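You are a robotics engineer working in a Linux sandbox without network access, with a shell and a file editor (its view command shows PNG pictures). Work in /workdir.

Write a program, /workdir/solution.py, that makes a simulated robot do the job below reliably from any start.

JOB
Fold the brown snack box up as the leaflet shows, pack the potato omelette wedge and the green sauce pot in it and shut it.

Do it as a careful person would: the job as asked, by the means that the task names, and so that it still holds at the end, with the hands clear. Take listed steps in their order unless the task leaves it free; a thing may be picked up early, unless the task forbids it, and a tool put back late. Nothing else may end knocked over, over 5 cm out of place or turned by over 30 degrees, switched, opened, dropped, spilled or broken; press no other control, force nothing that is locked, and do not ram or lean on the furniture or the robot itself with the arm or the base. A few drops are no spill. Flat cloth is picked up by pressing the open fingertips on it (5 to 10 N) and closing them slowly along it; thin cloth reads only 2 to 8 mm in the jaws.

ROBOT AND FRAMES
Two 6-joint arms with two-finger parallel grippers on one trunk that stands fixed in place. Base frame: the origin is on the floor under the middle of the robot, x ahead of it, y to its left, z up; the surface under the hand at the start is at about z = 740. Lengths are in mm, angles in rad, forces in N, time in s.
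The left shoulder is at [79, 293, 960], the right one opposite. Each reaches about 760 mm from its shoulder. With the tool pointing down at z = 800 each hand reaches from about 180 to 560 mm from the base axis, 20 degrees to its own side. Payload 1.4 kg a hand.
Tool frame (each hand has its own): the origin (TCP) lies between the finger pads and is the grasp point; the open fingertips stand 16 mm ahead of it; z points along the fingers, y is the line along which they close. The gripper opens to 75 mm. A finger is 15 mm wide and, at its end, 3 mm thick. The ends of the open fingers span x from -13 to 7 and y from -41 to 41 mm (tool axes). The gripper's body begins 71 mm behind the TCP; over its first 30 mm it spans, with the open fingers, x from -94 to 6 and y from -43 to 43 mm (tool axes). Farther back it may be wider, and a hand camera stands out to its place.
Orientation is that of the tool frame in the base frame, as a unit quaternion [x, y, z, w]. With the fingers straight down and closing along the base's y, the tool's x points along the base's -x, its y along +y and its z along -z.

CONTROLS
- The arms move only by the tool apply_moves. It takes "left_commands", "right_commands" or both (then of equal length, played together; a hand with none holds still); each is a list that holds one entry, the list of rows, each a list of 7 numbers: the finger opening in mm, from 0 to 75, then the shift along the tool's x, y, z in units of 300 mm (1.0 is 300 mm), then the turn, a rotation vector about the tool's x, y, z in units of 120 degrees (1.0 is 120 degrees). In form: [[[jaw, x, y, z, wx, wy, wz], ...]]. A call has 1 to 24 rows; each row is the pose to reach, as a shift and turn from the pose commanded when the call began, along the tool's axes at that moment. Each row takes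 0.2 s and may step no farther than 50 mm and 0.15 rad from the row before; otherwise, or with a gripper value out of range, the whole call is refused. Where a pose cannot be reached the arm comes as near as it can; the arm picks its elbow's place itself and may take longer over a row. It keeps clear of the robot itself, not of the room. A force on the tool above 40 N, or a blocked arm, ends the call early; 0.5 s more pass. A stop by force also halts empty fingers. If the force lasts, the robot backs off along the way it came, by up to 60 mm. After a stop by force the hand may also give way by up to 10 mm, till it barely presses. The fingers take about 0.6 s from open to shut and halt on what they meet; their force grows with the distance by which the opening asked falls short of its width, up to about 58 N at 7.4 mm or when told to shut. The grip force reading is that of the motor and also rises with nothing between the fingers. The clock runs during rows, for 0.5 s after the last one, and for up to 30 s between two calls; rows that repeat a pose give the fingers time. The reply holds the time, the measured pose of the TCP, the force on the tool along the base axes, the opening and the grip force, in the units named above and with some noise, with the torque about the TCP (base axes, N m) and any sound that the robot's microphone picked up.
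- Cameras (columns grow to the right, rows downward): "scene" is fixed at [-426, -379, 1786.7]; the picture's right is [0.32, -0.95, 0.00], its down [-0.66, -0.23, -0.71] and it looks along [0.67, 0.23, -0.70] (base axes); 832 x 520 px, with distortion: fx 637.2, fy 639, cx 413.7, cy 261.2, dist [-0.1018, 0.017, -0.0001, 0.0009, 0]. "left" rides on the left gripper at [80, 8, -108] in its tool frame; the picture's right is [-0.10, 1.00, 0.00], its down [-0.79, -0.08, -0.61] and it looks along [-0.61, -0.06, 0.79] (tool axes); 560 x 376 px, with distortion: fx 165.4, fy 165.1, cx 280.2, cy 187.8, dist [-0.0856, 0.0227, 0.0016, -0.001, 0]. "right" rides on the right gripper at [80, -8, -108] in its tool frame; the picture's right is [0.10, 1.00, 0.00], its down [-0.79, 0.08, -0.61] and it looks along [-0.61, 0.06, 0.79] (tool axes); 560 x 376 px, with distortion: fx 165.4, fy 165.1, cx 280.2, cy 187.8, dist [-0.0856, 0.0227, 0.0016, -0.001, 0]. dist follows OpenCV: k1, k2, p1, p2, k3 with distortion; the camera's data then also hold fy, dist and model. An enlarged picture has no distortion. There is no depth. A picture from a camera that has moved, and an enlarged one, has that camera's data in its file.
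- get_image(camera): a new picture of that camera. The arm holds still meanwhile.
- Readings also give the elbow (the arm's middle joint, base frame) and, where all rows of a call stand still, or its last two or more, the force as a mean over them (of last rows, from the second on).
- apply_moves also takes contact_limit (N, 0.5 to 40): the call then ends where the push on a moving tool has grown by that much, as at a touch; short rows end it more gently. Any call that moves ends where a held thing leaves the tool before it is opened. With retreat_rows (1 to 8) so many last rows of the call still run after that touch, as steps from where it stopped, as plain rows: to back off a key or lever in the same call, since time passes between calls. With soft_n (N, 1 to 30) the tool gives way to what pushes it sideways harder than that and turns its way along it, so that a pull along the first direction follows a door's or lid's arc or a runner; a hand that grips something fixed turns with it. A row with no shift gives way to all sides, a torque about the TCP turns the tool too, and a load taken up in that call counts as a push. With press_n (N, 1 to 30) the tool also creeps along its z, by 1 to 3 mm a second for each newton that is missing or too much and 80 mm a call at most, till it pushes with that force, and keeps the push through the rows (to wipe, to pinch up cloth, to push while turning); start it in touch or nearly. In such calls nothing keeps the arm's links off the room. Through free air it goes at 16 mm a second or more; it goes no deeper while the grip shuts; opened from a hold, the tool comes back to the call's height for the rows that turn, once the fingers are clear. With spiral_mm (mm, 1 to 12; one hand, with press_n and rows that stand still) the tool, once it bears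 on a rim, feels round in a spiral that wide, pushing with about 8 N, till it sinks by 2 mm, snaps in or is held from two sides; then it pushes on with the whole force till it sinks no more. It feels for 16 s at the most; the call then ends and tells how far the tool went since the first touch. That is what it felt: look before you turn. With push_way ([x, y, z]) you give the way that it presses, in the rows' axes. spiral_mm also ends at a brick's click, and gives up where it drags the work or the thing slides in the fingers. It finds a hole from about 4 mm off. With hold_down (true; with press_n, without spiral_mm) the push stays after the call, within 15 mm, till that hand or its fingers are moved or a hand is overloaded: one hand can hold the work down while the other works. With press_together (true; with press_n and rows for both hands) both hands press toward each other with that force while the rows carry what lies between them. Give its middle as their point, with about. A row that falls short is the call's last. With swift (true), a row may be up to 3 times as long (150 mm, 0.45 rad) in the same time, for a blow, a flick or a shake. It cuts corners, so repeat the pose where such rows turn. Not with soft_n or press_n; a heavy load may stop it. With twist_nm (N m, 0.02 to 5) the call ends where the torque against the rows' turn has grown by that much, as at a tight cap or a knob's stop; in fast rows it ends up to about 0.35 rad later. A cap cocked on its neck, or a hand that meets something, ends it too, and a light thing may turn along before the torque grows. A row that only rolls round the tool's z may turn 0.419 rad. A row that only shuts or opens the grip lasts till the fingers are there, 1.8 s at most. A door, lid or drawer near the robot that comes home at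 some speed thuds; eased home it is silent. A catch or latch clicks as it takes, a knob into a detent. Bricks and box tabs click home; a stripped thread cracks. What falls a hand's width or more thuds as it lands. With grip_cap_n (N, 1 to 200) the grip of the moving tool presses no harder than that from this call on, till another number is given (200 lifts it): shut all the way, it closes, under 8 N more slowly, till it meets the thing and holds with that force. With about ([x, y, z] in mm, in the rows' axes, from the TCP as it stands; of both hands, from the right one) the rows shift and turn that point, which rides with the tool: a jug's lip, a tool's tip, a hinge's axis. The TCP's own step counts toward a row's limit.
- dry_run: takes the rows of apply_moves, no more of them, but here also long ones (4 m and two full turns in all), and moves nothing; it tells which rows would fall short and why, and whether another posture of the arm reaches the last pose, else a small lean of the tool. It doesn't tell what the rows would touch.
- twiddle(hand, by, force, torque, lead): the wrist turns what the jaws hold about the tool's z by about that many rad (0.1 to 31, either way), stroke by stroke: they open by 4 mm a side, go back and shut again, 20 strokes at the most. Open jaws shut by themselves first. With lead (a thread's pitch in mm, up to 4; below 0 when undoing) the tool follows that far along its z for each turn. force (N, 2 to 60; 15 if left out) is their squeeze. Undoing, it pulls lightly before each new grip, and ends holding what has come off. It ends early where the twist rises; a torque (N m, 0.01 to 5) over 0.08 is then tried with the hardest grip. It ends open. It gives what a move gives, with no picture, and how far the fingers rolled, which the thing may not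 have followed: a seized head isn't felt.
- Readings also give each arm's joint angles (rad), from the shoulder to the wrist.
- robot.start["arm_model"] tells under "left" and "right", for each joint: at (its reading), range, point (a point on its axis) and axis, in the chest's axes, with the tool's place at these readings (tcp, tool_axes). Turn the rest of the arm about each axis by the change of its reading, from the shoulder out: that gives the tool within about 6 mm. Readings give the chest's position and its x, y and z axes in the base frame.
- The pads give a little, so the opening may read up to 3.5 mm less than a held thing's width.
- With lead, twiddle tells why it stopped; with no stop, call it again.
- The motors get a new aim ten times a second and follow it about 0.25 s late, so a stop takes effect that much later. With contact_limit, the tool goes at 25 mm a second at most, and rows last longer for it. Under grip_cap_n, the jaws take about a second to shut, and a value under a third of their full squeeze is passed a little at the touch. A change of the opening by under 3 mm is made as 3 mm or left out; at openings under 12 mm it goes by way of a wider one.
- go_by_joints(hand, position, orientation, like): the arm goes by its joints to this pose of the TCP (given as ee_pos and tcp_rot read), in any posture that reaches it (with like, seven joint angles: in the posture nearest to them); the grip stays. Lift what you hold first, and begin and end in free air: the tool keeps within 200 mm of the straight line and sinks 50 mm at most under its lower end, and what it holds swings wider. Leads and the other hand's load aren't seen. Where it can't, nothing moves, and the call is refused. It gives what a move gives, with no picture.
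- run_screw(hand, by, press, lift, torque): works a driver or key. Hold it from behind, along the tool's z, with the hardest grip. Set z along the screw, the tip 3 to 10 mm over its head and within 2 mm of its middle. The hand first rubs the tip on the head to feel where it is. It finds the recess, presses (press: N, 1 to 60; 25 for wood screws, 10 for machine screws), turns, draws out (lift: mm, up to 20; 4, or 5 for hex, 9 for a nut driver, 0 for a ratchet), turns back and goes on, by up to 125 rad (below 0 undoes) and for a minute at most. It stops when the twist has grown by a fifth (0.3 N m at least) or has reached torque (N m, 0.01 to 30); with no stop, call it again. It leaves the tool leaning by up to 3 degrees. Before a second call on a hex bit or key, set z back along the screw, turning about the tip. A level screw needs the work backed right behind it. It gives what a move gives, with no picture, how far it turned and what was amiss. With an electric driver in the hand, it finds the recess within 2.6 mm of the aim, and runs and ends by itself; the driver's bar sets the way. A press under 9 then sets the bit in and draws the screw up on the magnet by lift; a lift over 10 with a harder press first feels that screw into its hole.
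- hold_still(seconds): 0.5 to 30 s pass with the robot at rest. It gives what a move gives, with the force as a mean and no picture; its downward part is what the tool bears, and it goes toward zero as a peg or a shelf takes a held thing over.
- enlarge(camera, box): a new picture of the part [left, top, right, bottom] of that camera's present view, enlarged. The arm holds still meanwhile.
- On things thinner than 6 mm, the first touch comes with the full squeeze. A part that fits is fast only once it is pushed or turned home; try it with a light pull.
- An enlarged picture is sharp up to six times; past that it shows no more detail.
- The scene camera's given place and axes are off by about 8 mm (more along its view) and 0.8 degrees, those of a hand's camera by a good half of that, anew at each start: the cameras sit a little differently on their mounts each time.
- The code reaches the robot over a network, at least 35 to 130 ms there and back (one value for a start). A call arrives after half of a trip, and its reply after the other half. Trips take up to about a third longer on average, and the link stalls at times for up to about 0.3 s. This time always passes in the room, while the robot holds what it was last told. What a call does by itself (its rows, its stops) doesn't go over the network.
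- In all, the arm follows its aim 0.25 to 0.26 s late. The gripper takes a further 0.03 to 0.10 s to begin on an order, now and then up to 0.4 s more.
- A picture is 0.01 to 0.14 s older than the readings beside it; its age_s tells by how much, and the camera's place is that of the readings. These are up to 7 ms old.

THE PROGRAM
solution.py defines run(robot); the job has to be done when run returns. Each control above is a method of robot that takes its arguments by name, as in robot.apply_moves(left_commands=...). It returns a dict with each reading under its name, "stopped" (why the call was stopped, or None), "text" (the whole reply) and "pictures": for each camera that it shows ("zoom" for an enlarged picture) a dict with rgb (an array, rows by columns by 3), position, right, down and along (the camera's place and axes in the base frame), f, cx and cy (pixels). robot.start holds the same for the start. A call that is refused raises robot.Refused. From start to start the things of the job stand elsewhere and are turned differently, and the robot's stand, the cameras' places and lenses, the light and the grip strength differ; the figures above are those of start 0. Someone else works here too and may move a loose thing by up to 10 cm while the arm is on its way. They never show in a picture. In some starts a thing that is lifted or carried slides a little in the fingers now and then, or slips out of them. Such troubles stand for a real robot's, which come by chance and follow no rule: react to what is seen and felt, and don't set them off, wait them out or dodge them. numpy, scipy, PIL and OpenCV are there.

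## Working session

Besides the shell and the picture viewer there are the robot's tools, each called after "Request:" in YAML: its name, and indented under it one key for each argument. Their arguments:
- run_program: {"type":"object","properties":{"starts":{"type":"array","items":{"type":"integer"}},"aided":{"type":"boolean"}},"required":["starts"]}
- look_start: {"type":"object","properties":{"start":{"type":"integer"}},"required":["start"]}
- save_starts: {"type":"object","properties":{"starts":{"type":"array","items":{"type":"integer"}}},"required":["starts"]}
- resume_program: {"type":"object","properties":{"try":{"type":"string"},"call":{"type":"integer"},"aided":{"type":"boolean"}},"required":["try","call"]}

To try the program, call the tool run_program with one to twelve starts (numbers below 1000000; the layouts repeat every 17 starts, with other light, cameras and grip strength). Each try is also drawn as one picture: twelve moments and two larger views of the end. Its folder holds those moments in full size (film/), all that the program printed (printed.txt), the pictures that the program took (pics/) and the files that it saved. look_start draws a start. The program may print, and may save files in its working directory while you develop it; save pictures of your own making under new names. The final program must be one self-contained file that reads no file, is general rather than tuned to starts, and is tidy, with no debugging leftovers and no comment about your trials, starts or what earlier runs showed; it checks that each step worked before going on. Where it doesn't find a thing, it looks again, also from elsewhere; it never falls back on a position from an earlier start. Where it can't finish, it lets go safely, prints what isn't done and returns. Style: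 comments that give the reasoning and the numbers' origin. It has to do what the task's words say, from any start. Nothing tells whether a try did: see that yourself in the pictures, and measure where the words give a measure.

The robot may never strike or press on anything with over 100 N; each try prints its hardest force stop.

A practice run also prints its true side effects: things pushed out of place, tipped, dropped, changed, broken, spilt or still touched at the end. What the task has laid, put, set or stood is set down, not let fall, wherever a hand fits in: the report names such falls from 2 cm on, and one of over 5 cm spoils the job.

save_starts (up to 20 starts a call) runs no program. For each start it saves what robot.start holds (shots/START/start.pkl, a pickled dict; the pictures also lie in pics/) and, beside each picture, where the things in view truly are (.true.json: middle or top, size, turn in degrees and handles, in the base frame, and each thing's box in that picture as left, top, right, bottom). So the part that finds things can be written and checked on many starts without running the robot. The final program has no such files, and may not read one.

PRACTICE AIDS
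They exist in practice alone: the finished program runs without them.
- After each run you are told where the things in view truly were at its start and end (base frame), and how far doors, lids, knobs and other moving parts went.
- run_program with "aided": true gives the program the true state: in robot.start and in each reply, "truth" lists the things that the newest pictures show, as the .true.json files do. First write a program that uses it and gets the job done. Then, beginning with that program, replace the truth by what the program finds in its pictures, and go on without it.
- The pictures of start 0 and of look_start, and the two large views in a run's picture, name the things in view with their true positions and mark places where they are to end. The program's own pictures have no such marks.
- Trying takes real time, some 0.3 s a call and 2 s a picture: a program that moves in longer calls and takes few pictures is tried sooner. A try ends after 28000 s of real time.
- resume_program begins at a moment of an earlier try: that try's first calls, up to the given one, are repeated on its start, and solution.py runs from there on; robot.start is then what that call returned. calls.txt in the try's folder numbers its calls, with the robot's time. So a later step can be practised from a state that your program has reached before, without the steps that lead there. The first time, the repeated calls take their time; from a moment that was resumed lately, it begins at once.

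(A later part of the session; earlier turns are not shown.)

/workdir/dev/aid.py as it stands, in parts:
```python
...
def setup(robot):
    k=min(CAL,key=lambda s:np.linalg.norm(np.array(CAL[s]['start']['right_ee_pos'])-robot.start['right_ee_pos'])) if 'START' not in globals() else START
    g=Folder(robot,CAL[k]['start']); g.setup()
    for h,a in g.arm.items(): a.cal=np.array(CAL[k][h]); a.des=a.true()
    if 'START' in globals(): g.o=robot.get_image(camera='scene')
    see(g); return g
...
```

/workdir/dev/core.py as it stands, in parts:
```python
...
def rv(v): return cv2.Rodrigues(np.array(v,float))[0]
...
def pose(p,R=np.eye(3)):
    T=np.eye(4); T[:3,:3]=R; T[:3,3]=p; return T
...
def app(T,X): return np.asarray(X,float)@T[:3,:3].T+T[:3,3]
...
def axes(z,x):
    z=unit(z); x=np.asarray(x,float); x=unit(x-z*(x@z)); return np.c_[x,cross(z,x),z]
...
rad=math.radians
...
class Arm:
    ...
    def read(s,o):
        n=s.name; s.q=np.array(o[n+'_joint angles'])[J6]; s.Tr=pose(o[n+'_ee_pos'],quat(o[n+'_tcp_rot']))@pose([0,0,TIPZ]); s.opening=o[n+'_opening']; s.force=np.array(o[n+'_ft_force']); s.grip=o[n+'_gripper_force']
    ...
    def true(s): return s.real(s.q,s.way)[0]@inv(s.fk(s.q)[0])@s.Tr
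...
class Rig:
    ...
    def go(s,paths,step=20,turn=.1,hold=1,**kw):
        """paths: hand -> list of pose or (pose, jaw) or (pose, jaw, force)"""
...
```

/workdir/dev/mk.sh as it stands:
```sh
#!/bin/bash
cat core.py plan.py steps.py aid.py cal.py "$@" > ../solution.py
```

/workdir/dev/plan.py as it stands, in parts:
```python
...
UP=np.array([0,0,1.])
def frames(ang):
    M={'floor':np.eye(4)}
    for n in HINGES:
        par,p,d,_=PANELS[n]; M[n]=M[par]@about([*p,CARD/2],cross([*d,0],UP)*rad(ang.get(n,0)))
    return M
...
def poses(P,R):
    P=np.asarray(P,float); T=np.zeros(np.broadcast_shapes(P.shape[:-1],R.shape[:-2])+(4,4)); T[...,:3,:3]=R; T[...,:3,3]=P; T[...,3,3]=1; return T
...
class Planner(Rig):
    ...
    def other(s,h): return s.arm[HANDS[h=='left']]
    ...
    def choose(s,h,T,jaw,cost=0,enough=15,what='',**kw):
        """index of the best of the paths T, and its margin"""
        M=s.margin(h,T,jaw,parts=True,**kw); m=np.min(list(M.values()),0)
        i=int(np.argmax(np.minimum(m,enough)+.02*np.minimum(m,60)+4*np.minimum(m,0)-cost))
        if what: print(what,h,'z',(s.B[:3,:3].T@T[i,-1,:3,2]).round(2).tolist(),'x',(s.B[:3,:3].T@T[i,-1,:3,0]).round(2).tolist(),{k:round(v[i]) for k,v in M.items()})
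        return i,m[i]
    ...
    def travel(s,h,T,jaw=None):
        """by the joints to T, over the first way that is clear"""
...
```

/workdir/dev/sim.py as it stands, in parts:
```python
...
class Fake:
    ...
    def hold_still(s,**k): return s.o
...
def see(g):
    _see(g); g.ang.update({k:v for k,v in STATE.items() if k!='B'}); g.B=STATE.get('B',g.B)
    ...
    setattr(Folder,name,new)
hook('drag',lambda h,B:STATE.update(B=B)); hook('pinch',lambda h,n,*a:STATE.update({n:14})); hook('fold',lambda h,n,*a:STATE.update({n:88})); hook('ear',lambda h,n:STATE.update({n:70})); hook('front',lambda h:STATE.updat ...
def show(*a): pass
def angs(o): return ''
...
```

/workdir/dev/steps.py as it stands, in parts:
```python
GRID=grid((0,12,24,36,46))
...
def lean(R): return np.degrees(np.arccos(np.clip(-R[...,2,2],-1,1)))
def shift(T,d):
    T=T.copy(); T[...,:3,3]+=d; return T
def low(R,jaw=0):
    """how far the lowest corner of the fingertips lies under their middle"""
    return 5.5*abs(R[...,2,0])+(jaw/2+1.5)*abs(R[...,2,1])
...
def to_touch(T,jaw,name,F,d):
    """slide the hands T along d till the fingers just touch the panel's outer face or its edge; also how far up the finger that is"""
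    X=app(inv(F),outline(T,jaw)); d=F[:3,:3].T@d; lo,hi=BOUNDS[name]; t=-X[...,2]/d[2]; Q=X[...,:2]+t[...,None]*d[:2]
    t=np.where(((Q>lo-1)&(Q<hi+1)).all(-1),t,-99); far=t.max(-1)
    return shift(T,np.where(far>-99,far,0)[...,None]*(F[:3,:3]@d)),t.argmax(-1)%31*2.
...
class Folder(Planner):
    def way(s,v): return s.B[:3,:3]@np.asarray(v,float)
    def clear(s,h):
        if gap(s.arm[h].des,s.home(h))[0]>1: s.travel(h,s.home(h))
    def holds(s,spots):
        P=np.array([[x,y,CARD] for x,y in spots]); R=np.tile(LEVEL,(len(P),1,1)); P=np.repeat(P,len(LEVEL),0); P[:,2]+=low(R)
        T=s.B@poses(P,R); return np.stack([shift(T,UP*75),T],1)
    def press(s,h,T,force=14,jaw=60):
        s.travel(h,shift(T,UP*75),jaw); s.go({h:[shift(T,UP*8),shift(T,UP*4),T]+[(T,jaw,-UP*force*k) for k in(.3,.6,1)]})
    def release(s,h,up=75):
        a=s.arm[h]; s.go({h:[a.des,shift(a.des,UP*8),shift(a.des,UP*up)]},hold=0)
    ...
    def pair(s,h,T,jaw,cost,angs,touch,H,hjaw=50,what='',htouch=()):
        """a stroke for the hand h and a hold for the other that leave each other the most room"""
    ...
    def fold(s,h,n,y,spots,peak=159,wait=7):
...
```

```bash
cd /workdir/dev; cat vis.py; cat t8.py; cat e14.py e16.py; cat mont.py lay.py; ls ../runs/036_start16 ../runs/036_start16/film; tail -5 ../runs/036_start16/calls.txt
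```

```text
from base import *
CARD=1.6
def _sym(*half): return [(x,y) for x,y in half]+[(-x,y) for x,y in half[::-1]]
def _side(s):
    wall=[(s*81,-59.6),(s*142.6,-59.6),(s*142.6,59.6),(s*81,59.6)]
    ear=[(s*82.5,59.6),(s*141.2,59.6),(s*141.2,99.5),(s*131.5,118.8),(s*82.5,118.8)]
    return wall[::s],ear[::s]
# name: parent, point on the crease, direction away from the crease, outline (anticlockwise)
PANELS={
 'floor':(None,None,None,_sym((81,-62),(81,62))),
 'wall+':('floor',(81,0),(1,0),_side(1)[0]), 'wall-':('floor',(-81,0),(-1,0),_side(-1)[0]),
 'ear+':('wall+',(0,59.6),(0,1),_side(1)[1]), 'ear-':('wall-',(0,59.6),(0,1),_side(-1)[1]),
 'front':('floor',(0,62),(0,1),_sym((82,62),(82,124))),
 'top':('front',(0,124),(0,1),_sym((78.7,124),(78.7,129))),
 'inner':('top',(0,129),(0,1),_sym((78.5,129),(75.5,188.2))),
 'back':('floor',(0,-62),(0,-1),_sym((80.6,-124),(80.6,-62))),
 'lid':('back',(0,-124),(0,-1),_sym((77.2,-241),(77.2,-124))),
 'flap':('lid',(0,-241),(0,-1),_sym((61.4,-294.6),(73.1,-241))),
}
HINGES=[n for n in PANELS if n!='floor']
def frames(ang):
    M={'floor':np.eye(4)}
    for n in HINGES:
        par,p,d,_=PANELS[n]; p=np.array([*p,CARD/2]); R=rv(np.cross([*d,0],[0,0,1])*np.radians(ang.get(n,0)))
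        M[n]=M[par]@pose(p-R@p,R)
    return M
def app(T,X): return np.asarray(X)@T[:3,:3].T+T[:3,3]
def _samples(gap=5):
    S=[]
    for k,(n,(par,p,d,poly)) in enumerate(PANELS.items()):
        P=np.array(poly,float)
        for a,b in zip(P,np.roll(P,-1,0)):
            L=np.linalg.norm(b-a); t=(b-a)/L; out=np.array([t[1],-t[0]])
            if L<12: continue
            for s in np.linspace(3,L-3,int(L/gap)):
                x=a+t*s
                if n=='inner' and out[1]>.9 and 24<abs(x[0])<65:
                    if not 30<abs(x[0])<59: continue
                    x=x+[0,2]
                hinge=-1
                for j,(m,(par2,p2,d2,_)) in enumerate(PANELS.items()):
                    if (m==n or par2==n) and p2 is not None and abs((x-p2)@d2)<.1: hinge=j
                S.append((k,hinge,*x,*t))
    return np.array(S)
SAMPLES=_samples(); NAMES=list(PANELS)
def hits(M,eye,X):
    """distance along eye->X (1 at X) to each panel, inf where missed; box frame"""
    out=np.full((len(PANELS),len(X)),np.inf)
    for k,n in enumerate(NAMES):
        I=inv(M[n]); e=app(I,eye); d=app(I,X)-e
        s=(CARD/2-e[2])/np.where(abs(d[:,2])<1e-9,1e-9,d[:,2]); q=e[:2]+s[:,None]*d[:,:2]
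        P=np.array(PANELS[n][3],float); E=np.roll(P,-1,0)-P
        inside=((E[:,0]*(q[:,None,1]-P[:,1])-E[:,1]*(q[:,None,0]-P[:,0]))>=0).all(1)&(s>0)
        out[k,inside]=s[inside]
    return out
class View:
    def __init__(s,p):
        s.rgb=p['rgb']; U,_,V=np.linalg.svd(np.array([p['right'],p['down'],p['along']]).T)
        s.T=pose(p['position'],U@V); s.f=np.array([p['f'],p.get('fy',p['f'])]); s.c=np.array([p['cx'],p['cy']])-.5
        s.dist=p.get('dist',np.zeros(5)); s.h,s.w=s.rgb.shape[:2]
        g=np.log(cv2.GaussianBlur(s.rgb.astype('f4'),(0,0),.7)+8)
        s.feat=np.dstack([2*g[...,1]-g[...,0]-g[...,2],g[...,0]-g[...,1],g[...,1]])
    def pix(s,c):
        z=np.maximum(c[...,2],1e-3); x=np.clip(c[...,0]/z,-2.6,2.6); y=np.clip(c[...,1]/z,-2.6,2.6)
        k1,k2,p1,p2,k3=s.dist; r=x*x+y*y; d=1+r*(k1+r*(k2+r*k3))
        return np.stack([x*d+2*p1*x*y+p2*(r+2*x*x),y*d+p1*(r+2*y*y)+2*p2*x*y],-1)*s.f+s.c
    def ray(s,uv):
        K=np.array([[s.f[0],0,s.c[0]],[0,s.f[1],s.c[1]],[0,0,1]])
        p=cv2.undistortPointsIter(np.array(uv,float).reshape(-1,1,2),K,np.array(s.dist,float),None,None,(3,30,1e-6))[:,0]
        return np.c_[p,np.ones(len(p))]
    def inside(s,uv,m=2): return (uv[...,0]>m)&(uv[...,1]>m)&(uv[...,0]<s.w-1-m)&(uv[...,1]<s.h-1-m)
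    def read(s,uv,img=None):
        return cv2.remap(s.feat if img is None else img,uv[...,0].astype('f4'),uv[...,1].astype('f4'),cv2.INTER_LINEAR,borderMode=cv2.BORDER_REPLICATE)
    def top(s,T,xs,ys,z=0):
        """features on a grid of the plane z of the frame T (given in camera axes)"""
        X=np.stack([*np.meshgrid(xs,ys),np.full((len(ys),len(xs)),z)],-1); c=app(T,X); uv=s.pix(c)
        return s.read(uv),s.inside(uv)&(c[...,2]>10)
def draw(v,C,ang={},scale=2,extra=None):
    im=cv2.resize(v.rgb,None,fx=scale,fy=scale); M=frames(ang); k=SAMPLES[:,0].astype(int)
    X=np.c_[SAMPLES[:,2:4],np.full(len(k),CARD/2)]; X=np.array([app(M[NAMES[i]],x) for i,x in zip(k,X)])
    vis=hits(M,inv(C)[:3,3],X).min(0)>.98; c=app(C,X)
    for u in v.pix(c)[vis&(c[:,2]>10)]: cv2.circle(im,tuple(int(round(a)) for a in (u+.5)*scale-.5),1,(255,0,0),-1)
    if extra is not None:
        for u in extra: cv2.circle(im,tuple(int(round(a)) for a in (u+.5)*scale-.5),1,(0,0,255),-1)
    return im[...,::-1]
KS=SAMPLES[:,0].astype(int)
def small(d): return pose(d[:3],rv(d[3:]))
def place(M,k,X):
    A=np.array([M[n] for n in NAMES])[k]; return np.einsum('nij,nj->ni',A[:,:3,:3],X)+A[:,:3,3]
def outline(v,C,ang):
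    """the edge points that this camera should see: panel, flat place, pixel, outward normal, card behind?"""
    M=frames(ang); eye=inv(C)[:3,3]; A=np.array([M[n] for n in NAMES])[KS]
    X=np.c_[SAMPLES[:,2:4],np.full(len(KS),CARD/2)]; P=place(M,KS,X)
    t=np.einsum('nij,nj->ni',A[:,:3,:2],SAMPLES[:,4:6]); nz=A[:,:3,2]; out=np.cross(t,nz)
    look=P-eye; dist=np.linalg.norm(look,axis=1); look/=dist[:,None]
    side=np.cross(t,look); side/=np.linalg.norm(side,axis=1)[:,None]+1e-9; side*=np.sign((side*out).sum(1))[:,None]
    X[:,2]+=np.sign((side*nz).sum(1))*CARD/2
    c=app(C,place(M,KS,X)); uv=v.pix(c); d=v.pix(c+t@C[:3,:3].T)-uv
    n=np.c_[d[:,1],-d[:,0]]; n/=np.linalg.norm(n,axis=1)[:,None]+1e-9
    n*=np.sign(((v.pix(c+side@C[:3,:3].T)-uv)*n).sum(1))[:,None]
    px=dist/v.f[0]
    near=hits(M,eye,P-out*.5); near[KS,np.arange(len(KS))]=np.inf
    beyond=hits(M,eye,P+side*np.maximum(2.5,3*px)[:,None]).min(0)
    fold=np.array([0]+[abs(ang.get(h,0)) for h in HINGES]+[99])[SAMPLES[:,1].astype(int)]
    ok=(c[:,2]>15)&v.inside(uv,4)&(near.min(0)>1-2.5/dist)&(abs((side*out).sum(1))>.12)&(fold>25)
    return dict(k=KS[ok],X=X[ok],uv=uv[ok],n=n[ok],behind=(beyond[ok]-1)*dist[ok],px=px[ok],hinge=SAMPLES[ok,1]>=0)
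def measure(v,E,R):
    s=np.arange(-R-4,R+5.); t=E['n'][:,::-1]*[1,-1]
    uv=E['uv'][:,None]+s[None,:,None]*E['n'][:,None]
    F=sum(v.read(uv+a*t[:,None]) for a in(-2,-1,0,1,2))/5
    inn=(F[:,0:-8]+F[:,1:-7]+F[:,2:-6])/3; out=(F[:,6:-2]+F[:,7:-1]+F[:,8:])/3
    dY=inn[...,0]-out[...,0]
    ok=(dY>.045)&(out[...,2]>inn[...,2]-.9)&(inn[...,2]>4.0)&(inn[...,0]<v.Y+.15)&(inn[...,0]>v.Y-.09)&v.inside(uv[:,4:-4],2)
    sc=np.where(ok,np.minimum(dY,.25),0)*(1-.4*(s[4:-4]/R)**2); j=sc.argmax(1); i=np.arange(len(j))
    d=(inn-out)[i,j]*[1,2,0]
    W=F[i[:,None],j[:,None]+np.arange(9)]; p=(W*d[:,None]).sum(-1); p=(p-p[:,7:].mean(1,keepdims=True))/(p[:,:2].mean(1,keepdims=True)-p[:,7:].mean(1,keepdims=True)+1e-9)
    off=s[4:-4][j]+np.clip(p[:,1:8],-.2,1.2).sum(1)-3.5
    return off,(sc[i,j]>0)&np.isinf(E['behind'])
def fit_cam(v,C,ang={},Rs=(22,14,8,4,3),sig=(12,.06)):
    C0=C; d=np.zeros(6); M=frames(ang); W0=np.diag([sig[0]**-2]*3+[sig[1]**-2]*3)
    X=np.array([[x,y,CARD] for x in np.linspace(-70,70,9) for y in np.linspace(-250,170,22)]); c=app(C,X); uv=v.pix(c); f=v.read(uv[None])[0][v.inside(uv)&(c[:,2]>10)]
    v.Y=np.median(f[f[:,2]>4.3,0])
    for R in Rs:
        C=small(d)@C0; E=outline(v,C,ang); off,ok=measure(v,E,R)
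        P=place(M,E['k'][ok],E['X'][ok]); n=E['n'][ok]; z=E['uv'][ok]+off[ok,None]*n
        f=lambda d:((v.pix(app(small(d)@C0,P))-z)*n).sum(1)
        for it in range(4):
            r=f(d); J=np.array([(f(d+e)-r)/e.sum() for e in np.diag([.1]*3+[5e-4]*3)]).T
            w=1/(1+(r/(R/2/1.6**it+.2))**2)**2
            H=J.T@(J*w[:,None])+W0; d=d-np.linalg.solve(H,J.T@(w*r)+W0@d)
    r=f(d); return small(d)@C0,dict(n=int((abs(r)<1).sum()),tot=int(np.isinf(E['behind']).sum()),rms=float(np.sqrt(np.mean(r[abs(r)<1]**2))),H=H,z=z,P=P,nrm=n,r=r)
from vis import *
np.set_printoptions(precision=2)
out=pickle.load(open('calfit.pkl','rb'))
for s in out:
    for h in('left','right'): print(s,h,np.round(out[s][0][h]['point'][0],1),np.round(out[s][0][h]['point'][1],1),np.round(out[s][0][h]['at'],2))
def grav(m,q):
    T,P,A=fk(m,q)
    ms=[(1,(P[1]+P[3])/2,1.47),(3,(P[3]+P[4])/2,.98),(4,(P[4]+P[5])/2,.47),(5,P[6],.35),(6,(T@[-35,0,-90,1])[:3],.6)]
    return np.array([sum(np.cross(p-P[i],[0,0,-9.81*w])@A[i]/1000 for j,p,w in ms if j>=i) for i in J6])
def tw(T): return np.r_[T[:3,3],logR(T[:3,:3])]
rows=[]
for a,(s,(M,B,D,mount)) in enumerate(out.items()):
    for kind,h,sg,q,Tm,v,C,i in D:
        if not(i['n']>90 and i['n']>.6*i['tot'] and kind=='wide'): continue
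        Tc=B@inv(C); Tr=Tm@mount[h]; Rc=Tr[:3,:3]; pc=Tr[:3,3]; T,P,A=fk(M[h],q)
        rot=lambda ax,p:np.r_[Rc.T@np.cross(ax,pc-p),Rc.T@ax]; tr=lambda d:np.r_[Rc.T@d,0,0,0]
        e=tw(inv(Tr)@Tc); L=np.linalg.cholesky(np.linalg.inv(np.linalg.inv(i['H'])*.25+np.diag([.25]*3+[.001]*3)**2)).T
        J=np.array([rot(A[j],P[j]) for j in J6]).T; g=grav(M[h],q); I=np.eye(3)
        link=[unit(P[3]-P[1]),unit(P[4]-P[3]),unit(P[5]-P[4])]
        cols={('off',s,h):J,('cam',s,h):np.eye(6),('box',s):np.array([tr(I[0]),tr(I[1]),rot(I[2],B[:3,3])]).T,
          ('flex',):J*g,('bl',):J*sg,('gs',):J*np.tanh(g/.15),
          ('bt',s,h):np.array([tr(d) for d in I]).T,('br',s,h):np.array([rot(d,P[0]) for d in I[:2]]).T,
          ('gbr',):np.array([rot(d,P[0]) for d in I[:2]]).T*[1 if h=='left' else -1,1],
          ('len',s,h):np.array([tr(d) for d in link]).T,('glen',):np.array([tr(d) for d in link]).T,
          ('ecc',s,h):np.c_[J*np.sin(q[J6]),J*np.cos(q[J6])],('gain',s,h):J*q[J6],
          ('ax',s,h):np.array([rot(np.cross(A[j],d),P[j]) for j,d in zip([1,3,4],link)]+[rot(d,P[j]) for j,d in zip([1,3,4],link)]).T}
        rows.append((e,L,cols,Tr,Tm,s,h))
SG=dict(off=[.02,.02,.02,.03,.03,.05],cam=[4]*3+[.006]*3,box=[.3,.3,.005],flex=[.01,.003,.003,.01,.01,.01],bl=[.005]*6,gs=[.005]*6,bt=[3]*3,br=[.01]*2,gbr=[.02]*2,len=[2]*3,glen=[3]*3,ecc=[.01]*12,gain=[.01]*6,ax=[.005]*6)
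def fit(use,show=()):
    keys={};S=[]
    for e,L,cols,*_ in rows:
        for k in cols:
            if k[0] in use and k not in keys: keys[k]=slice(len(S),len(S)+len(SG[k[0]])); S+=SG[k[0]]
    S=np.array(S); A=np.zeros((len(rows),6,len(S)))
    for n,(e,L,cols,*_) in enumerate(rows):
        for k in cols:
            if k in keys: A[n][:,keys[k]]=cols[k]
    Ls=np.array([r[1] for r in rows]); E=np.array([r[0] for r in rows]); w=np.ones(len(rows))
    for it in range(3):
        a=(Ls@A*w[:,None,None]).reshape(-1,len(S))*S; b=((Ls@E[...,None])[...,0]*w[:,None]).ravel(); H=a.T@a+np.eye(len(S)); x=np.linalg.solve(H,a.T@b)
        r=(Ls@(E-A@(x*S))[...,None])[...,0]; c=np.sqrt((r**2).mean(1)); w=1/np.sqrt(1+(c/2)**4)
    print(use[3:],'chi',np.median(c).round(2),'ev',round(((a@x-b)**2).sum()+x@x+np.linalg.slogdet(H)[1]))
    if 'r' in show:
        for (ss,hh) in sorted({(r[5],r[6]) for r in rows}): print(ss,hh,np.array([ci for ci,r in zip(c,rows) if r[5:]==(ss,hh)]).round(1))
    global X; X={k:(x*S)[keys[k]] for k in keys}
    for k in keys:
        if k[0] in show: print('   ',k,(x*S)[keys[k]]*np.where(np.array(SG[k[0]])<.1,1000,1))
b=['off','cam','box','flex','bl','gs']


fit(b+['bt','br','gbr','glen'],['gbr','glen','br','bt','flex','bl','gs','cam'])
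for s in [8,16,4]:
    st,D=pickle.load(open(f'../runs/012_start{s}/cal.pkl','rb'))
    for kind,h,sg,o in D:
        if kind=='tips':
            p=next(iter(o['pictures'].values())); v=View(p); g=cv2.GaussianBlur(p['rgb'].astype('f4'),(0,0),1)
            cv2.imwrite(f'../pics/tip_{s}{h}{sg}.png',p['rgb'][...,::-1])
            if h=='left': continue
            dark=(g.max(2)<95).astype('u1'); n,lab=cv2.connectedComponents(dark); U=[]
            for x0 in([60,500] if sg else [280]):
                ys,xs=np.nonzero(lab==lab[320,x0]); k=(xs<280)==(x0<280) if sg else xs>0; ys,xs=ys[k],xs[k]; t=ys<=ys.min()+2; U.append([xs[t].mean(),ys.min()-.5])
            C=out[s][3][h]@small(X['cam',s,h]); d=v.ray(U)@C[:3,:3].T
            print(s,h,sg,np.round(U,1).tolist(),[(C[:3,3]+a*(16-C[2,3])/a[2]).round(1).tolist() for a in d])
def run(robot):
    g=setup(robot); g.clear('left')
    g.drag('right',pose([388,-70,740],rv([0,0,rad(-25)]))); see(g); print(angs(g.o))
    for n in('wall+','wall-','inner','flap'):
        h='right' if n!='inner' else 'left'; g.clear(g.other(h).name); tilt=2.3
        for k in range(5):
            ok,w=g.pinch(h,n,tilt); see(g); print(angs(g.o))
            if ok: break
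            tilt+=.7*(w>69)-.7*(w<59)
    for n,y in(('wall+',-15),('wall-',15)):
        g.fold('right',n,y,[(x,y) for x in(0,-25,25) for y in(95,-100,-150)]); see(g)
    for n in('ear+','ear-'):
        g.clear('right'); g.ear('left',n); see(g)
    g.front('left')
START=16
PRE={'wall+':22,'wall-':13,'inner':12,'flap':17,'B':pose([394,-64,740],rv([0,0,rad(-19)]))}
def run(robot):
    g=setup(robot); h='left'; a=g.arm[h]
    for n,y in(('wall+',-15),('wall-',15)):
        g.fold('right',n,y,[(x,y) for x in(0,-25,25) for y in(95,-100,-150)]); see(g)
    for n in('ear+','ear-'):
        g.ear('left',n); see(g)
    g.front(h); T=a.des; show(g,h,g.B,'alone')
    g.go({h:[(T,0)]},hold=6,grip_cap_n=58); show(g,h,g.B,'hard')
import sys, numpy as np, cv2
# usage: mont.py out cols width files...
out,cols,w=sys.argv[1],int(sys.argv[2]),int(sys.argv[3])
ims=[cv2.imread(f) for f in sys.argv[4:]]
ims=[cv2.resize(i,(w,int(i.shape[0]*w/i.shape[1])),interpolation=cv2.INTER_AREA) for i in ims]
h=max(i.shape[0] for i in ims)
ims=[np.pad(i,((0,h-i.shape[0]),(0,0),(0,0))) for i in ims]
for i,f in zip(ims,sys.argv[4:]): cv2.putText(i,f.split('/')[-1][:-4],(4,14),0,.45,(0,255,255),1)
while len(ims)%cols: ims.append(ims[0]*0)
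cv2.imwrite(out,np.vstack([np.hstack(ims[r:r+cols]) for r in range(0,len(ims),cols)]))
from core import *
import json,vis
ims=[]
for s in range(17):
    st=pickle.load(open(f'../shots/{s}/start.pkl','rb')); T={}
    for c in('scene','left','right'):
        for t in json.load(open(f'../shots/{s}/pics/000_{c}.true.json'))['things']: T[t['name']]=t
    v=vis.View(st['pictures']['scene']); xs=np.arange(950,-50,-2.5); ys=np.arange(450,-750,-2.5)
    X=np.stack([*np.meshgrid(ys,xs)[::-1],np.full((len(xs),len(ys)),740)],-1); uv=v.pix(vis.app(inv(v.T),X)); im=v.read(uv,v.rgb)[...,::-1].copy(); im[~v.inside(uv)]=0
    P=lambda p:(int((450-p[1])/2.5),int((950-p[0])/2.5))
    b=T['brown snack box']; B=pose([*b['centre'][:2],740],rv([0,0,rad(b['yaw']-180)]))
    for n,(_,_,_,poly) in vis.PANELS.items(): cv2.polylines(im,[np.array([P(app(B,[*p,0])) for p in poly])],1,(0,0,255))
    for n,c in(('potato omelette wedge',(0,255,255)),('green sauce pot',(0,255,0)),('leaflet',(255,0,255))):
        if n in T:
            t=T[n]; L=pose(t['centre'],rv([0,0,rad(t['yaw'])])); cv2.polylines(im,[np.array([P(app(L,[a*t['size'][0]/2,b*t['size'][1]/2,0])) for a,b in((1,1),(1,-1),(-1,-1),(-1,1))])],1,c,2)
    for y in(300,-300): cv2.circle(im,P((60,y)),int(495/2.5),(255,128,0)); cv2.circle(im,P((60,y)),4,(255,128,0),-1)
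    cv2.putText(im,f"{s} yaw{b['yaw']-180:.0f}",(5,20),0,.6,(255,255,255),2); ims.append(im)
ims.append(im*0); cv2.imwrite('../pics/m.png',np.vstack([np.hstack(ims[i:i+5]+[im*0]*(5-len(ims[i:i+5]))) for i in range(0,18,5)]))
../runs/036_start16:
calls.txt
film
film.png
pics
printed.txt
solution.py

../runs/036_start16/film:
00_454s.png
01_454s.png
02_456s.png
03_456s.png
04_456s.png
05_456s.png
06_481s.png
07_481s.png
08_481s.png
09_481s.png
10_503s.png
11_503s.png
171 495.2 s apply_moves
172 496.6 s apply_moves
173 498.7 s apply_moves
174 500.4 s apply_moves
175 503.2 s apply_moves
```

```bash
cd /workdir; cat shots/16/pics/000_scene.true.json | head -c 6000; ls shots/16/pics; ls runs/036_start16/*
```

```text
{"time_s": 0.0, "things": [{"name": "brown snack box", "centre": [454.0, -51.0, 741.0], "size": [162.0, 124.0, 2.0], "yaw": 165.0, "tilt": 0, "foot_top_z": [740.0, 742.0], "box": [349, 225, 441, 326]}, {"name": "potato omelette wedge", "centre": [543.0, 170.0, 752.0], "size": [75.0, 49.0, 24.0], "yaw": -49.0, "tilt": 0, "foot_top_z": [740.0, 764.0], "box": [255, 278, 283, 322]}, {"name": "brown snack box inside", "top": [454.0, -53.0, 742.0], "size": [136.0, 91.0], "yaw": 165.0}, {"name": "green sauce pot", "centre": [644.0, 100.0, 752.0], "size": [54.0, 54.0, 25.0], "yaw": -161.0, "tilt": 0, "foot_top_z": [740.0, 765.0], "box": [253, 221, 283, 250]}, {"name": "brown snack box lid flap", "centre": [383.0, -310.0, 741.0], "handles": [[378.0, -329.0, 741.0]], "moves": "turns", "axis": [-0.96, 0.27, 0.0], "pivot": [390.0, -284.0, 741.0], "now": 0.0, "shut_open": [90.0, 0.0], "box": [500, 197, 555, 267]}, {"name": "leaflet", "centre": [599.0, -357.0, 873.0], "size": [420.0, 193.0, 265.0], "yaw": -139.0, "tilt": 0, "foot_top_z": [740.0, 1005.0], "box": [364, -2, 629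, 201]}, {"name": "brown snack box lid", "centre": [406.0, -228.0, 741.0], "moves": "turns", "axis": [-0.96, 0.27, 0.0], "pivot": [421.0, -171.0, 741.0], "now": -0.0, "shut_open": [90.0, 0.0], "box": [443, 198, 532, 290]}, {"name": "brown snack box back wall", "centre": [429.0, -141.0, 741.0], "moves": "turns", "axis": [-0.96, 0.27, 0.0], "pivot": [438.0, -111.0, 741.0], "now": -0.0, "shut_open": [90.0, 0.0], "box": [411, 215, 474, 303]}]}000_left.json
000_left.png
000_left.true.json
000_right.json
000_right.png
000_right.true.json
000_scene.json
000_scene.png
000_scene.true.json
runs/036_start16/calls.txt
runs/036_start16/film.png
runs/036_start16/printed.txt
runs/036_start16/solution.py

runs/036_start16/film:
00_454s.png
01_454s.png
02_456s.png
03_456s.png
04_456s.png
05_456s.png
06_481s.png
07_481s.png
08_481s.png
09_481s.png
10_503s.png
11_503s.png

runs/036_start16/pics:
191_scene.json
191_scene.png
```

View /workdir/runs/036_start16/film.png

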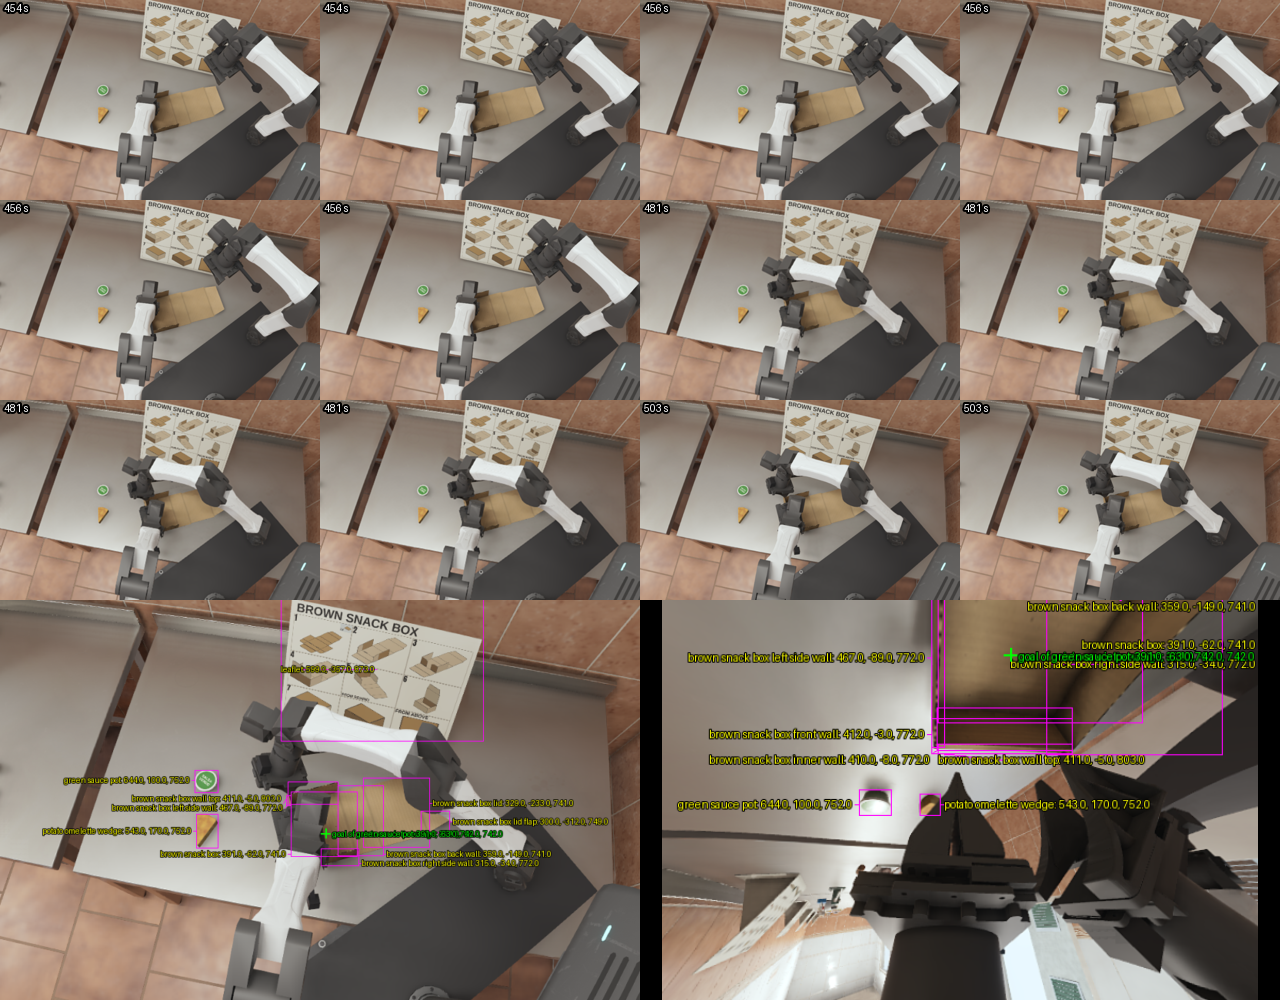

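```bash
cd /workdir; cat runs/036_start16/printed.txt | tail -40; python -c "
import json,glob
for f in ['shots/8/pics/000_scene.true.json','shots/4/pics/000_scene.true.json']:
  for t in json.load(open(f))['things']: print(t)
  print()
"
```

```text
[ 0.5 -0.2 -0.8]
t471 moved l p [-26.  59.  35.] err [ 9. -1.  5.] jaw 5 G 26 | back=-1 ear-=90 flap=17 front=90 inner=126 top=53 wall+=90 wall-=90 box 393 -63 741 160 t0
ridge right z [-0.17, 0.34, -0.93] x [-0.0, -0.94, -0.34] {'reach': 27, 'table': 86, 'room': 99, 'trunk': 99, 'pot': 99, 'wedge': 99, 'box': 73, 'rival': 21}
t477 touch r p [64. 58. 69.] err [-0. -0.  2.] jaw 0 G 43 | back=-1 ear-=90 flap=17 front=90 inner=126 top=54 wall+=90 wall-=90 box 393 -63 741 160 t0
t479 light l p [-27.  59.  35.] err [ 8. -1.  5.] jaw 6 G 9 | back=-1 ear-=90 flap=17 front=90 inner=125 top=54 wall+=90 wall-=90 box 392 -62 741 160 t0
t480 F4 r p [62. 55. 61.] err [-2. -3. -6.] jaw 0 G 43 | back=-1 ear-=90 flap=17 front=90 inner=125 top=55 wall+=90 wall-=90 box 392 -62 741 160 t0
t482 F8 r p [62. 55. 60.] err [-2. -3. -7.] jaw 0 G 43 | ear-=90 flap=17 front=90 inner=125 top=55 wall+=90 wall-=90 box 392 -62 741 160 t0
t483 F12 r p [61. 54. 59.] err [-3. -4. -8.] jaw 0 G 43 | ear-=90 flap=17 front=90 inner=124 top=55 wall+=90 wall-=90 box 391 -62 741 160 t0
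t484 F16 r p [61. 54. 58.] err [-3. -4. -9.] jaw 0 G 43 | ear-=90 flap=17 front=90 inner=124 top=55 wall+=90 wall-=90 box 391 -62 741 160 t0
t486 F20 r p [61. 53. 57.] err [ -3.  -5. -10.] jaw 0 G 43 | ear-=90 flap=17 front=90 inner=124 top=56 wall+=90 wall-=90 box 391 -62 741 160 t0
t487 F24 r p [61. 52. 54.] err [ -3.  -6. -13.] jaw 0 G 43 | ear-=90 flap=17 front=90 inner=88 top=92 wall+=90 wall-=90 box 391 -62 741 160 t0 heard: click, click
t488 F28 r p [59. 51. 51.] err [ -5.  -7. -16.] jaw 0 G 43 | ear-=90 flap=17 front=90 inner=87 top=93 wall+=90 wall-=90 box 391 -62 741 160 t0
t490 F32 r p [59. 49. 47.] err [ -5.  -9. -20.] jaw 0 G 43 | ear-=90 flap=17 front=90 inner=84 top=96 wall+=90 wall-=90 box 391 -62 741 160 t0
t492 loose l p [-30.  60.  33.] err [ 5. -1.  3.] jaw 9 G 0 | ear-=90 flap=17 front=90 inner=84 top=96 wall+=90 wall-=90 box 391 -62 741 160 t0
t494 F24 r p [60. 51. 52.] err [ -4.  -7. -15.] jaw 0 G 43 | ear-=90 flap=17 front=90 inner=84 top=96 wall+=90 wall-=90 box 391 -62 741 160 t0
t495 F28 r p [60. 51. 51.] err [ -4.  -7. -16.] jaw 0 G 43 | ear-=90 flap=17 front=90 inner=84 top=96 wall+=90 wall-=90 box 391 -62 741 160 t0
t497 F32 r p [58. 49. 47.] err [ -6.  -9. -20.] jaw 0 G 43 | ear-=90 flap=17 front=90 inner=84 top=96 wall+=90 wall-=90 box 391 -62 741 160 t0
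t499 tight l p [-32.  60.  32.] err [ 3. -1.  2.] jaw 6 G 24 | ear-=90 flap=17 front=90 inner=84 top=96 wall+=90 wall-=90 box 391 -62 741 160 t0
t500 up r p [ 63.  58. 104.] err [-1. -0. -3.] jaw 0 G 43 | ear-=90 flap=17 front=90 inner=84 top=96 wall+=90 wall-=90 box 391 -62 741 160 t0
t503 off l p [-36.  61.  89.] err [-1.  1. -1.] jaw 40 G 0 | ear-=90 flap=17 front=90 inner=84 top=95 wall+=90 wall-=90 box 391 -62 741 160 t0
{'name': 'brown snack box', 'centre': [432.0, -111.0, 741.0], 'size': [162.0, 124.0, 2.0], 'yaw': 177.0, 'tilt': 0, 'foot_top_z': [740.0, 742.0], 'box': [448, 224, 516, 307]}
{'name': 'potato omelette wedge', 'centre': [556.0, 153.0, 752.0], 'size': [75.0, 49.0, 24.0], 'yaw': -171.0, 'tilt': 0, 'foot_top_z': [740.0, 764.0], 'box': [350, 243, 376, 275]}
{'name': 'brown snack box inside', 'top': [432.0, -112.0, 742.0], 'size': [136.0, 91.0], 'yaw': 177.0}
{'name': 'green sauce pot', 'centre': [393.0, 127.0, 752.0], 'size': [54.0, 54.0, 25.0], 'yaw': 123.0, 'tilt': 0, 'foot_top_z': [740.0, 765.0], 'box': [384, 306, 408, 331]}
{'name': 'brown snack box right side wall', 'centre': [320.0, -105.0, 741.0], 'moves': 'turns', 'axis': [0.05, 1.0, 0.0], 'pivot': [351.0, -106.0, 741.0], 'now': -0.0, 'shut_open': [90.0, 0.0], 'box': [474, 292, 533, 333]}
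{'name': 'brown snack box right ear', 'centre': [325.0, -16.0, 741.0], 'handles': [[330.0, 7.0, 741.0]], 'moves': 'turns', 'axis': [1.0, -0.05, 0.0], 'pivot': [323.0, -45.0, 741.0], 'now': -0.0, 'shut_open': [90.0, 0.0], 'box': [450, 308, 483, 338]}
{'name': 'brown snack box back wall', 'centre': [427.0, -204.0, 741.0], 'moves': 'turns', 'axis': [-1.0, 0.05, 0.0], 'pivot': [429.0, -173.0, 741.0], 'now': -0.0, 'shut_open': [90.0, 0.0], 'box': [498, 216, 528, 229]}
{'name': 'raw quail', 'centre': [420.0, 678.0, 771.0], 'size': [94.0, 58.0, 54.0], 'yaw': -87.0, 'tilt': 0, 'foot_top_z': [744.0, 798.0]}
{'name': 'brown snack box front wall', 'centre': [437.0, -18.0, 741.0], 'moves': 'turns', 'axis': [1.0, -0.05, 0.0], 'pivot': [435.0, -49.0, 741.0], 'now': -0.0, 'shut_open': [90.0, 0.0], 'box': [423, 242, 473, 317]}
{'name': 'brown snack box wall top', 'centre': [438.0, 16.0, 741.0], 'moves': 'turns', 'axis': [1.0, -0.05, 0.0], 'pivot': [438.0, 13.0, 741.0], 'now': -0.0, 'shut_open': [90.0, 0.0], 'box': [422, 251, 446, 316]}
{'name': 'brown snack box inner wall', 'centre': [440.0, 49.0, 741.0], 'handles': [[441.0, 71.0, 741.0]], 'moves': 'turns', 'axis': [1.0, -0.05, 0.0], 'pivot': [439.0, 18.0, 741.0], 'now': -0.0, 'shut_open': [90.0, 0.0], 'box': [398, 251, 445, 324]}
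{'name': 'brown snack box lid', 'centre': [422.0, -293.0, 741.0], 'moves': 'turns', 'axis': [-1.0, 0.05, 0.0], 'pivot': [425.0, -235.0, 741.0], 'now': -0.0, 'shut_open': [90.0, 0.0], 'box': [524, 202, 583, 239]}
{'name': 'brown snack box left side wall', 'centre': [544.0, -116.0, 741.0], 'moves': 'turns', 'axis': [-0.05, -1.0, 0.0], 'pivot': [513.0, -115.0, 741.0], 'now': -0.0, 'shut_open': [90.0, 0.0], 'box': [440, 201, 498, 241]}
{'name': 'wooden spit handle', 'centre': [530.0, 670.0, 753.0], 'size': [100.0, 27.0, 27.0], 'yaw': -90.0, 'tilt': 0, 'foot_top_z': [740.0, 767.0], 'box': [131, 338, 174, 363]}
{'name': 'brown snack box left ear', 'centre': [548.0, -27.0, 741.0], 'handles': [[537.0, -4.0, 741.0]], 'moves': 'turns', 'axis': [1.0, -0.05, 0.0], 'pivot': [547.0, -57.0, 741.0], 'now': -0.0, 'shut_open': [90.0, 0.0], 'box': [418, 218, 449, 249]}
{'name': 'brown snack box lid flap', 'centre': [418.0, -378.0, 741.0], 'handles': [[417.0, -398.0, 741.0]], 'moves': 'turns', 'axis': [-1.0, 0.05, 0.0], 'pivot': [419.0, -351.0, 741.0], 'now': 0.0, 'shut_open': [90.0, 0.0], 'box': [570, 201, 612, 252]}

{'name': 'brown snack box', 'centre': [399.0, -251.0, 741.0], 'size': [162.0, 124.0, 2.0], 'yaw': 132.0, 'tilt': 0, 'foot_top_z': [740.0, 742.0], 'box': [385, 163, 473, 246]}
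{'name': 'potato omelette wedge', 'centre': [595.0, -5.0, 752.0], 'size': [75.0, 49.0, 24.0], 'yaw': -109.0, 'tilt': 0, 'foot_top_z': [740.0, 764.0], 'box': [328, 288, 353, 323]}
{'name': 'brown snack box inside', 'top': [398.0, -251.0, 742.0], 'size': [136.0, 91.0], 'yaw': 132.0}
{'name': 'green sauce pot', 'centre': [416.0, 73.0, 752.0], 'size': [54.0, 54.0, 25.0], 'yaw': 107.0, 'tilt': 0, 'foot_top_z': [740.0, 765.0], 'box': [407, 331, 432, 358]}
{'name': 'brown snack box right side wall', 'centre': [325.0, -167.0, 741.0], 'moves': 'turns', 'axis': [0.75, 0.67, 0.0], 'pivot': [345.0, -190.0, 741.0], 'now': -0.0, 'shut_open': [90.0, 0.0], 'box': [433, 212, 491, 265]}
{'name': 'brown snack box back wall', 'centre': [330.0, -313.0, 741.0], 'moves': 'turns', 'axis': [-0.67, 0.75, 0.0], 'pivot': [353.0, -292.0, 741.0], 'now': -0.0, 'shut_open': [90.0, 0.0], 'box': [448, 164, 493, 211]}
{'name': 'brown snack box lid', 'centre': [263.0, -372.0, 741.0], 'moves': 'turns', 'axis': [-0.67, 0.75, 0.0], 'pivot': [307.0, -333.0, 741.0], 'now': -0.0, 'shut_open': [90.0, 0.0], 'box': [462, 122, 527, 194]}
{'name': 'brown snack box right ear', 'centre': [391.0, -108.0, 741.0], 'handles': [[411.0, -96.0, 741.0]], 'moves': 'turns', 'axis': [0.67, -0.75, 0.0], 'pivot': [369.0, -127.0, 741.0], 'now': -0.0, 'shut_open': [90.0, 0.0], 'box': [420, 246, 451, 271]}
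{'name': 'brown snack box front wall', 'centre': [469.0, -188.0, 741.0], 'moves': 'turns', 'axis': [0.67, -0.75, 0.0], 'pivot': [446.0, -209.0, 741.0], 'now': -0.0, 'shut_open': [90.0, 0.0], 'box': [365, 195, 432, 263]}
{'name': 'brown snack box left side wall', 'centre': [474.0, -334.0, 741.0], 'moves': 'turns', 'axis': [-0.75, -0.67, 0.0], 'pivot': [453.0, -311.0, 741.0], 'now': -0.0, 'shut_open': [90.0, 0.0], 'box': [369, 147, 425, 194]}
{'name': 'brown snack box wall top', 'centre': [494.0, -166.0, 741.0], 'moves': 'turns', 'axis': [0.67, -0.75, 0.0], 'pivot': [492.0, -168.0, 741.0], 'now': -0.0, 'shut_open': [90.0, 0.0], 'box': [365, 212, 410, 263]}
{'name': 'brown snack box inner wall', 'centre': [518.0, -144.0, 741.0], 'handles': [[535.0, -129.0, 741.0]], 'moves': 'turns', 'axis': [0.67, -0.75, 0.0], 'pivot': [496.0, -165.0, 741.0], 'now': -0.0, 'shut_open': [90.0, 0.0], 'box': [345, 213, 409, 279]}
{'name': 'brown snack box left ear', 'centre': [540.0, -275.0, 741.0], 'handles': [[549.0, -250.0, 741.0]], 'moves': 'turns', 'axis': [0.67, -0.75, 0.0], 'pivot': [519.0, -295.0, 741.0], 'now': -0.0, 'shut_open': [90.0, 0.0], 'box': [353, 176, 386, 209]}
{'name': 'brown snack box lid flap', 'centre': [200.0, -429.0, 741.0], 'handles': [[184.0, -442.0, 741.0]], 'moves': 'turns', 'axis': [-0.67, 0.75, 0.0], 'pivot': [220.0, -411.0, 741.0], 'now': 0.0, 'shut_open': [90.0, 0.0], 'box': [485, 113, 534, 163]}
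{'name': 'leaflet', 'centre': [626.0, -415.0, 873.0], 'size': [420.0, 193.0, 265.0], 'yaw': -136.0, 'tilt': 0, 'foot_top_z': [740.0, 1005.0], 'box': [207, -8, 419, 222]}
```

```bash
cd /workdir/dev; cat >> steps.py <<'EOF'
    def lid_pose(s,R,b,l,u=90,x=0):
        F=frames({'back':b,'lid':l})['lid']; P=app(F,[x,-124-u,0])+0*R[...,0]; d=-F[:3,2]; P[...,2]=np.maximum(P[...,2],3+low(R))
        T,up=to_touch(poses(P,R),0,'lid',F,d); return s.B@T,s.way(d),up
    def raise_lid(s,h):
        o=s.other(h).name; f=s.ang['flap']; K=[{'back':b,'lid':l,'flap':f} for b,l in((0,0),(0,0),(12,5),(24,10),(36,16))]
        G=np.array([axes([0,1,0],[e,0,0])@rv([0,rad(l),0]) for e in(1,-1) for l in(0,15,-15,30,-30)]); G=poses([0,-241-30,.8],G)
        T=np.stack([s.B@frames(k)['flap']@G for k in K],1); T[:,0]=shift(T[:,0],UP*60)
        i,H=s.pair(h,T,30,np.tile([0,1,1,3,3],2),K,('flap','lid'),s.holds([(x,y) for x in(0,-25,25) for y in(0,-20,15)]),what='lift')
        s.clear(h); s.press(o,H,14,50); T=T[i]
        s.travel(h,T[0],36); s.go({h:[T[1],(T[1],0)]},hold=4,grip_cap_n=15); show(s,h,s.B,'grip')
        s.go({h:list(T[2:])},step=15,hold=5); show(s,h,s.B,'up')
        s.go({h:[T[3],(T[3],30),(T[3],30),T[3]@pose([0,0,-50])]},hold=2,grip_cap_n=200); show(s,h,s.B,'free'); see(s)
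        b,l=s.ang['back'],s.ang['lid']; K=[(b,l),(b,l),(30,18),(55,25),(75,30),(95,35)]; R=GRID; Q=[s.lid_pose(R,*k,u=95) for k in K]
        T=np.stack([q[0] for q in Q],1); T[:,0]=shift(T[:,0],s.way([0,-45,20])); up=np.array([q[2] for q in Q]).T
        i,m=s.choose(h,T,0,cost=up.mean(1)*.2+lean(R)*.03,angs=[{'back':b,'lid':l} for b,l in K],touch=('lid','flap'),what='raise'); print(up[i]); T=T[i]
        s.travel(h,shift(T[0],UP*70),0); s.go({h:[T[0],shift(T[1],-UP*6),T[1]]},step=12)
        for W in T[2:]: s.go({h:[W]},step=12,hold=1); show(s,h,s.B)
        s.r.hold_still(seconds=8); s.go({h:[T[-2],T[-3],shift(T[-3],s.way([0,-60,30]))]},step=15); show(s,h,s.B,'off'); s.release(o,110); s.clear(o)
    def shut(s,h,u=85):
        b,l=s.ang['back'],s.ang['lid']; K=[(b,l),(b,l),(55,40),(58,55),(62,70),(66,85),(70,95),(76,98),(83,95),(90,90),(92,92)]; R=GRID; Q=[s.lid_pose(R,*k,u=u) for k in K]
        T=np.stack([q[0] for q in Q],1); T[:,0]=shift(T[:,0],Q[0][1]*25); up=np.array([q[2] for q in Q]).T
        i,m=s.choose(h,T,0,cost=up.mean(1)*.4+lean(R)*.03,angs=[{'back':b,'lid':l} for b,l in K],touch=('lid','flap','back'),what='shut'); print(up[i]); T=T[i]
        s.travel(h,shift(T[0],UP*50),0); s.go({h:[T[0],T[1]]},step=12)
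        for W,q,k in list(zip(T,Q,K))[2:]: s.go({h:[(W,0,-q[1]*1)]},step=8,hold=1); show(s,h,s.B,str(k))
        return T[-1]
EOF
cat > e18.py <<'EOF'
START=16
PRE={'wall+':90,'wall-':90,'ear+':90,'ear-':90,'front':90,'top':90,'inner':90,'flap':17,'B':pose([391,-62,740],rv([0,0,rad(-20)]))}
def run(robot):
    g=setup(robot); h='right'; a=g.arm[h]; l=g.arm['left']
    g.clear('right'); g.clear('left')
    g.fold('right','flap',0,[(x,y) for x in(0,-25,25) for y in(-100,-140,-165)],peak=162,wait=10); see(g)
    g.raise_lid('right'); see(g)
    # the left hand as a stop in front of the box
    T=g.B@poses([0,66,25],np.array([rv([-rad(t),0,0])@axes(-UP,[e,0,0]) for t in(30,40) for e in(1,-1)])); i,m=g.choose('left',T[:,None],0,touch=('front','top','inner'),what='stop')
    g.travel('left',shift(T[i],g.way([0,30,60])),0); g.go({'left':[shift(T[i],g.way([0,20,0])),T[i]]},step=10)
    T=g.shut('right')
    for F in(3,6,10): g.go({h:[(T,0,-UP*F)]},hold=3); show(g,h,g.B,f'F{F}')
    g.release(h,100); show(g,h,g.B,'up'); g.o=robot.hold_still(seconds=5); show(g,h,g.B,'later')
EOF
sed -i "s/^def show(\*a): pass/hook('raise_lid',lambda h:STATE.update(back=50,lid=15))\ndef show(*a): pass/" sim.py
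./mk.sh e18.py; python sim.py 16
```

```text
flap right z[-0.1, 0.2, -1.0] x[-1.0, -0.0, 0.1] p[   0. -205.   14.] hold z[-0.1, -0.2, -1.0] x[-0.2, -0.9, 0.3] p[ -25. -100.    3.] [27. 17. 24.] {}

lift right z[0.5, -0.7, -0.6] x[-0.9, -0.4, -0.3] p[   0. -161.  149.] hold z[-0.0, -0.6, -0.8] x[0.0, 0.8, -0.6] p[ 25. -20.   5.] [ 16.   6. -38.] {}
raise right z [0.0, 0.72, -0.69] x [-0.87, 0.35, 0.36] {'reach': 125, 'table': -35, 'room': 99, 'trunk': 99, 'pot': 99, 'wedge': 99, 'box': 99, 'rival': 99}
[44. 44. 22.  0.  0.  0.]
stop left z [-0.0, -0.64, -0.77] x [-1.0, -0.0, 0.0] {'reach': 56, 'table': 40, 'room': 99, 'trunk': 99, 'pot': 99, 'wedge': 77, 'box': 12, 'rival': 99}
shut right z [0.0, 0.59, -0.81] x [-1.0, 0.0, 0.0] {'reach': 145, 'table': 75, 'room': 94, 'trunk': 99, 'pot': 99, 'wedge': 99, 'box': 29, 'rival': 39}
[0. 0. 0. 0. 0. 0. 0. 0. 0. 0. 0.]
calls 44 cpu 5
```

```bash
cd /workdir/dev; python - <<'EOF'
s=open('steps.py').read()
s=s.replace("((0,0),(0,0),(12,5),(24,10),(36,16))","((0,0),(0,0),(6,3),(12,6),(18,9))").replace("(b,l),(b,l),(30,18),(55,25),(75,30),(95,35)","(b,l),(b,l),(16,8),(30,15),(55,25),(75,30),(95,35)").replace("b,l=s.ang['back'],s.ang['lid']; K=[(b,l),(b,l),(16","b,l=max(s.ang['back'],6),s.ang['lid']; K=[(b,l),(b,l),(16")
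open('steps.py','w').write(s)
EOF
sed -i "s/hook('fold',lambda h,n,\*a:/hook('fold',lambda h,n,*a,**k:/" sim.py
./mk.sh e18.py; python sim.py 16
```

```text
flap right z[-0.1, 0.2, -1.0] x[-1.0, -0.0, 0.1] p[   0. -205.   14.] hold z[-0.1, -0.2, -1.0] x[-0.2, -0.9, 0.3] p[ -25. -100.    3.] [27. 17. 24.] {}

lift right z[-0.3, -0.4, -0.9] x[-1.0, 0.1, 0.2] p[   0. -213.  100.] hold z[0.2, -0.1, -1.0] x[-0.8, 0.5, -0.3] p[  0. -20.   3.] [36. 15. 30.] {}
raise right z [-0.29, 0.51, -0.81] x [-0.4, 0.7, 0.59] {'reach': 53, 'table': -30, 'room': 99, 'trunk': 99, 'pot': 99, 'wedge': 99, 'box': 99, 'rival': 99}
[60. 60. 36. 26.  0.  0.  0.]
stop left z [-0.0, -0.64, -0.77] x [-1.0, -0.0, 0.0] {'reach': 56, 'table': 40, 'room': 99, 'trunk': 99, 'pot': 99, 'wedge': 77, 'box': 12, 'rival': 99}
shut right z [0.0, 0.59, -0.81] x [-1.0, 0.0, 0.0] {'reach': 145, 'table': 75, 'room': 94, 'trunk': 99, 'pot': 99, 'wedge': 99, 'box': 29, 'rival': 39}
[0. 0. 0. 0. 0. 0. 0. 0. 0. 0. 0.]
calls 44 cpu 4
```

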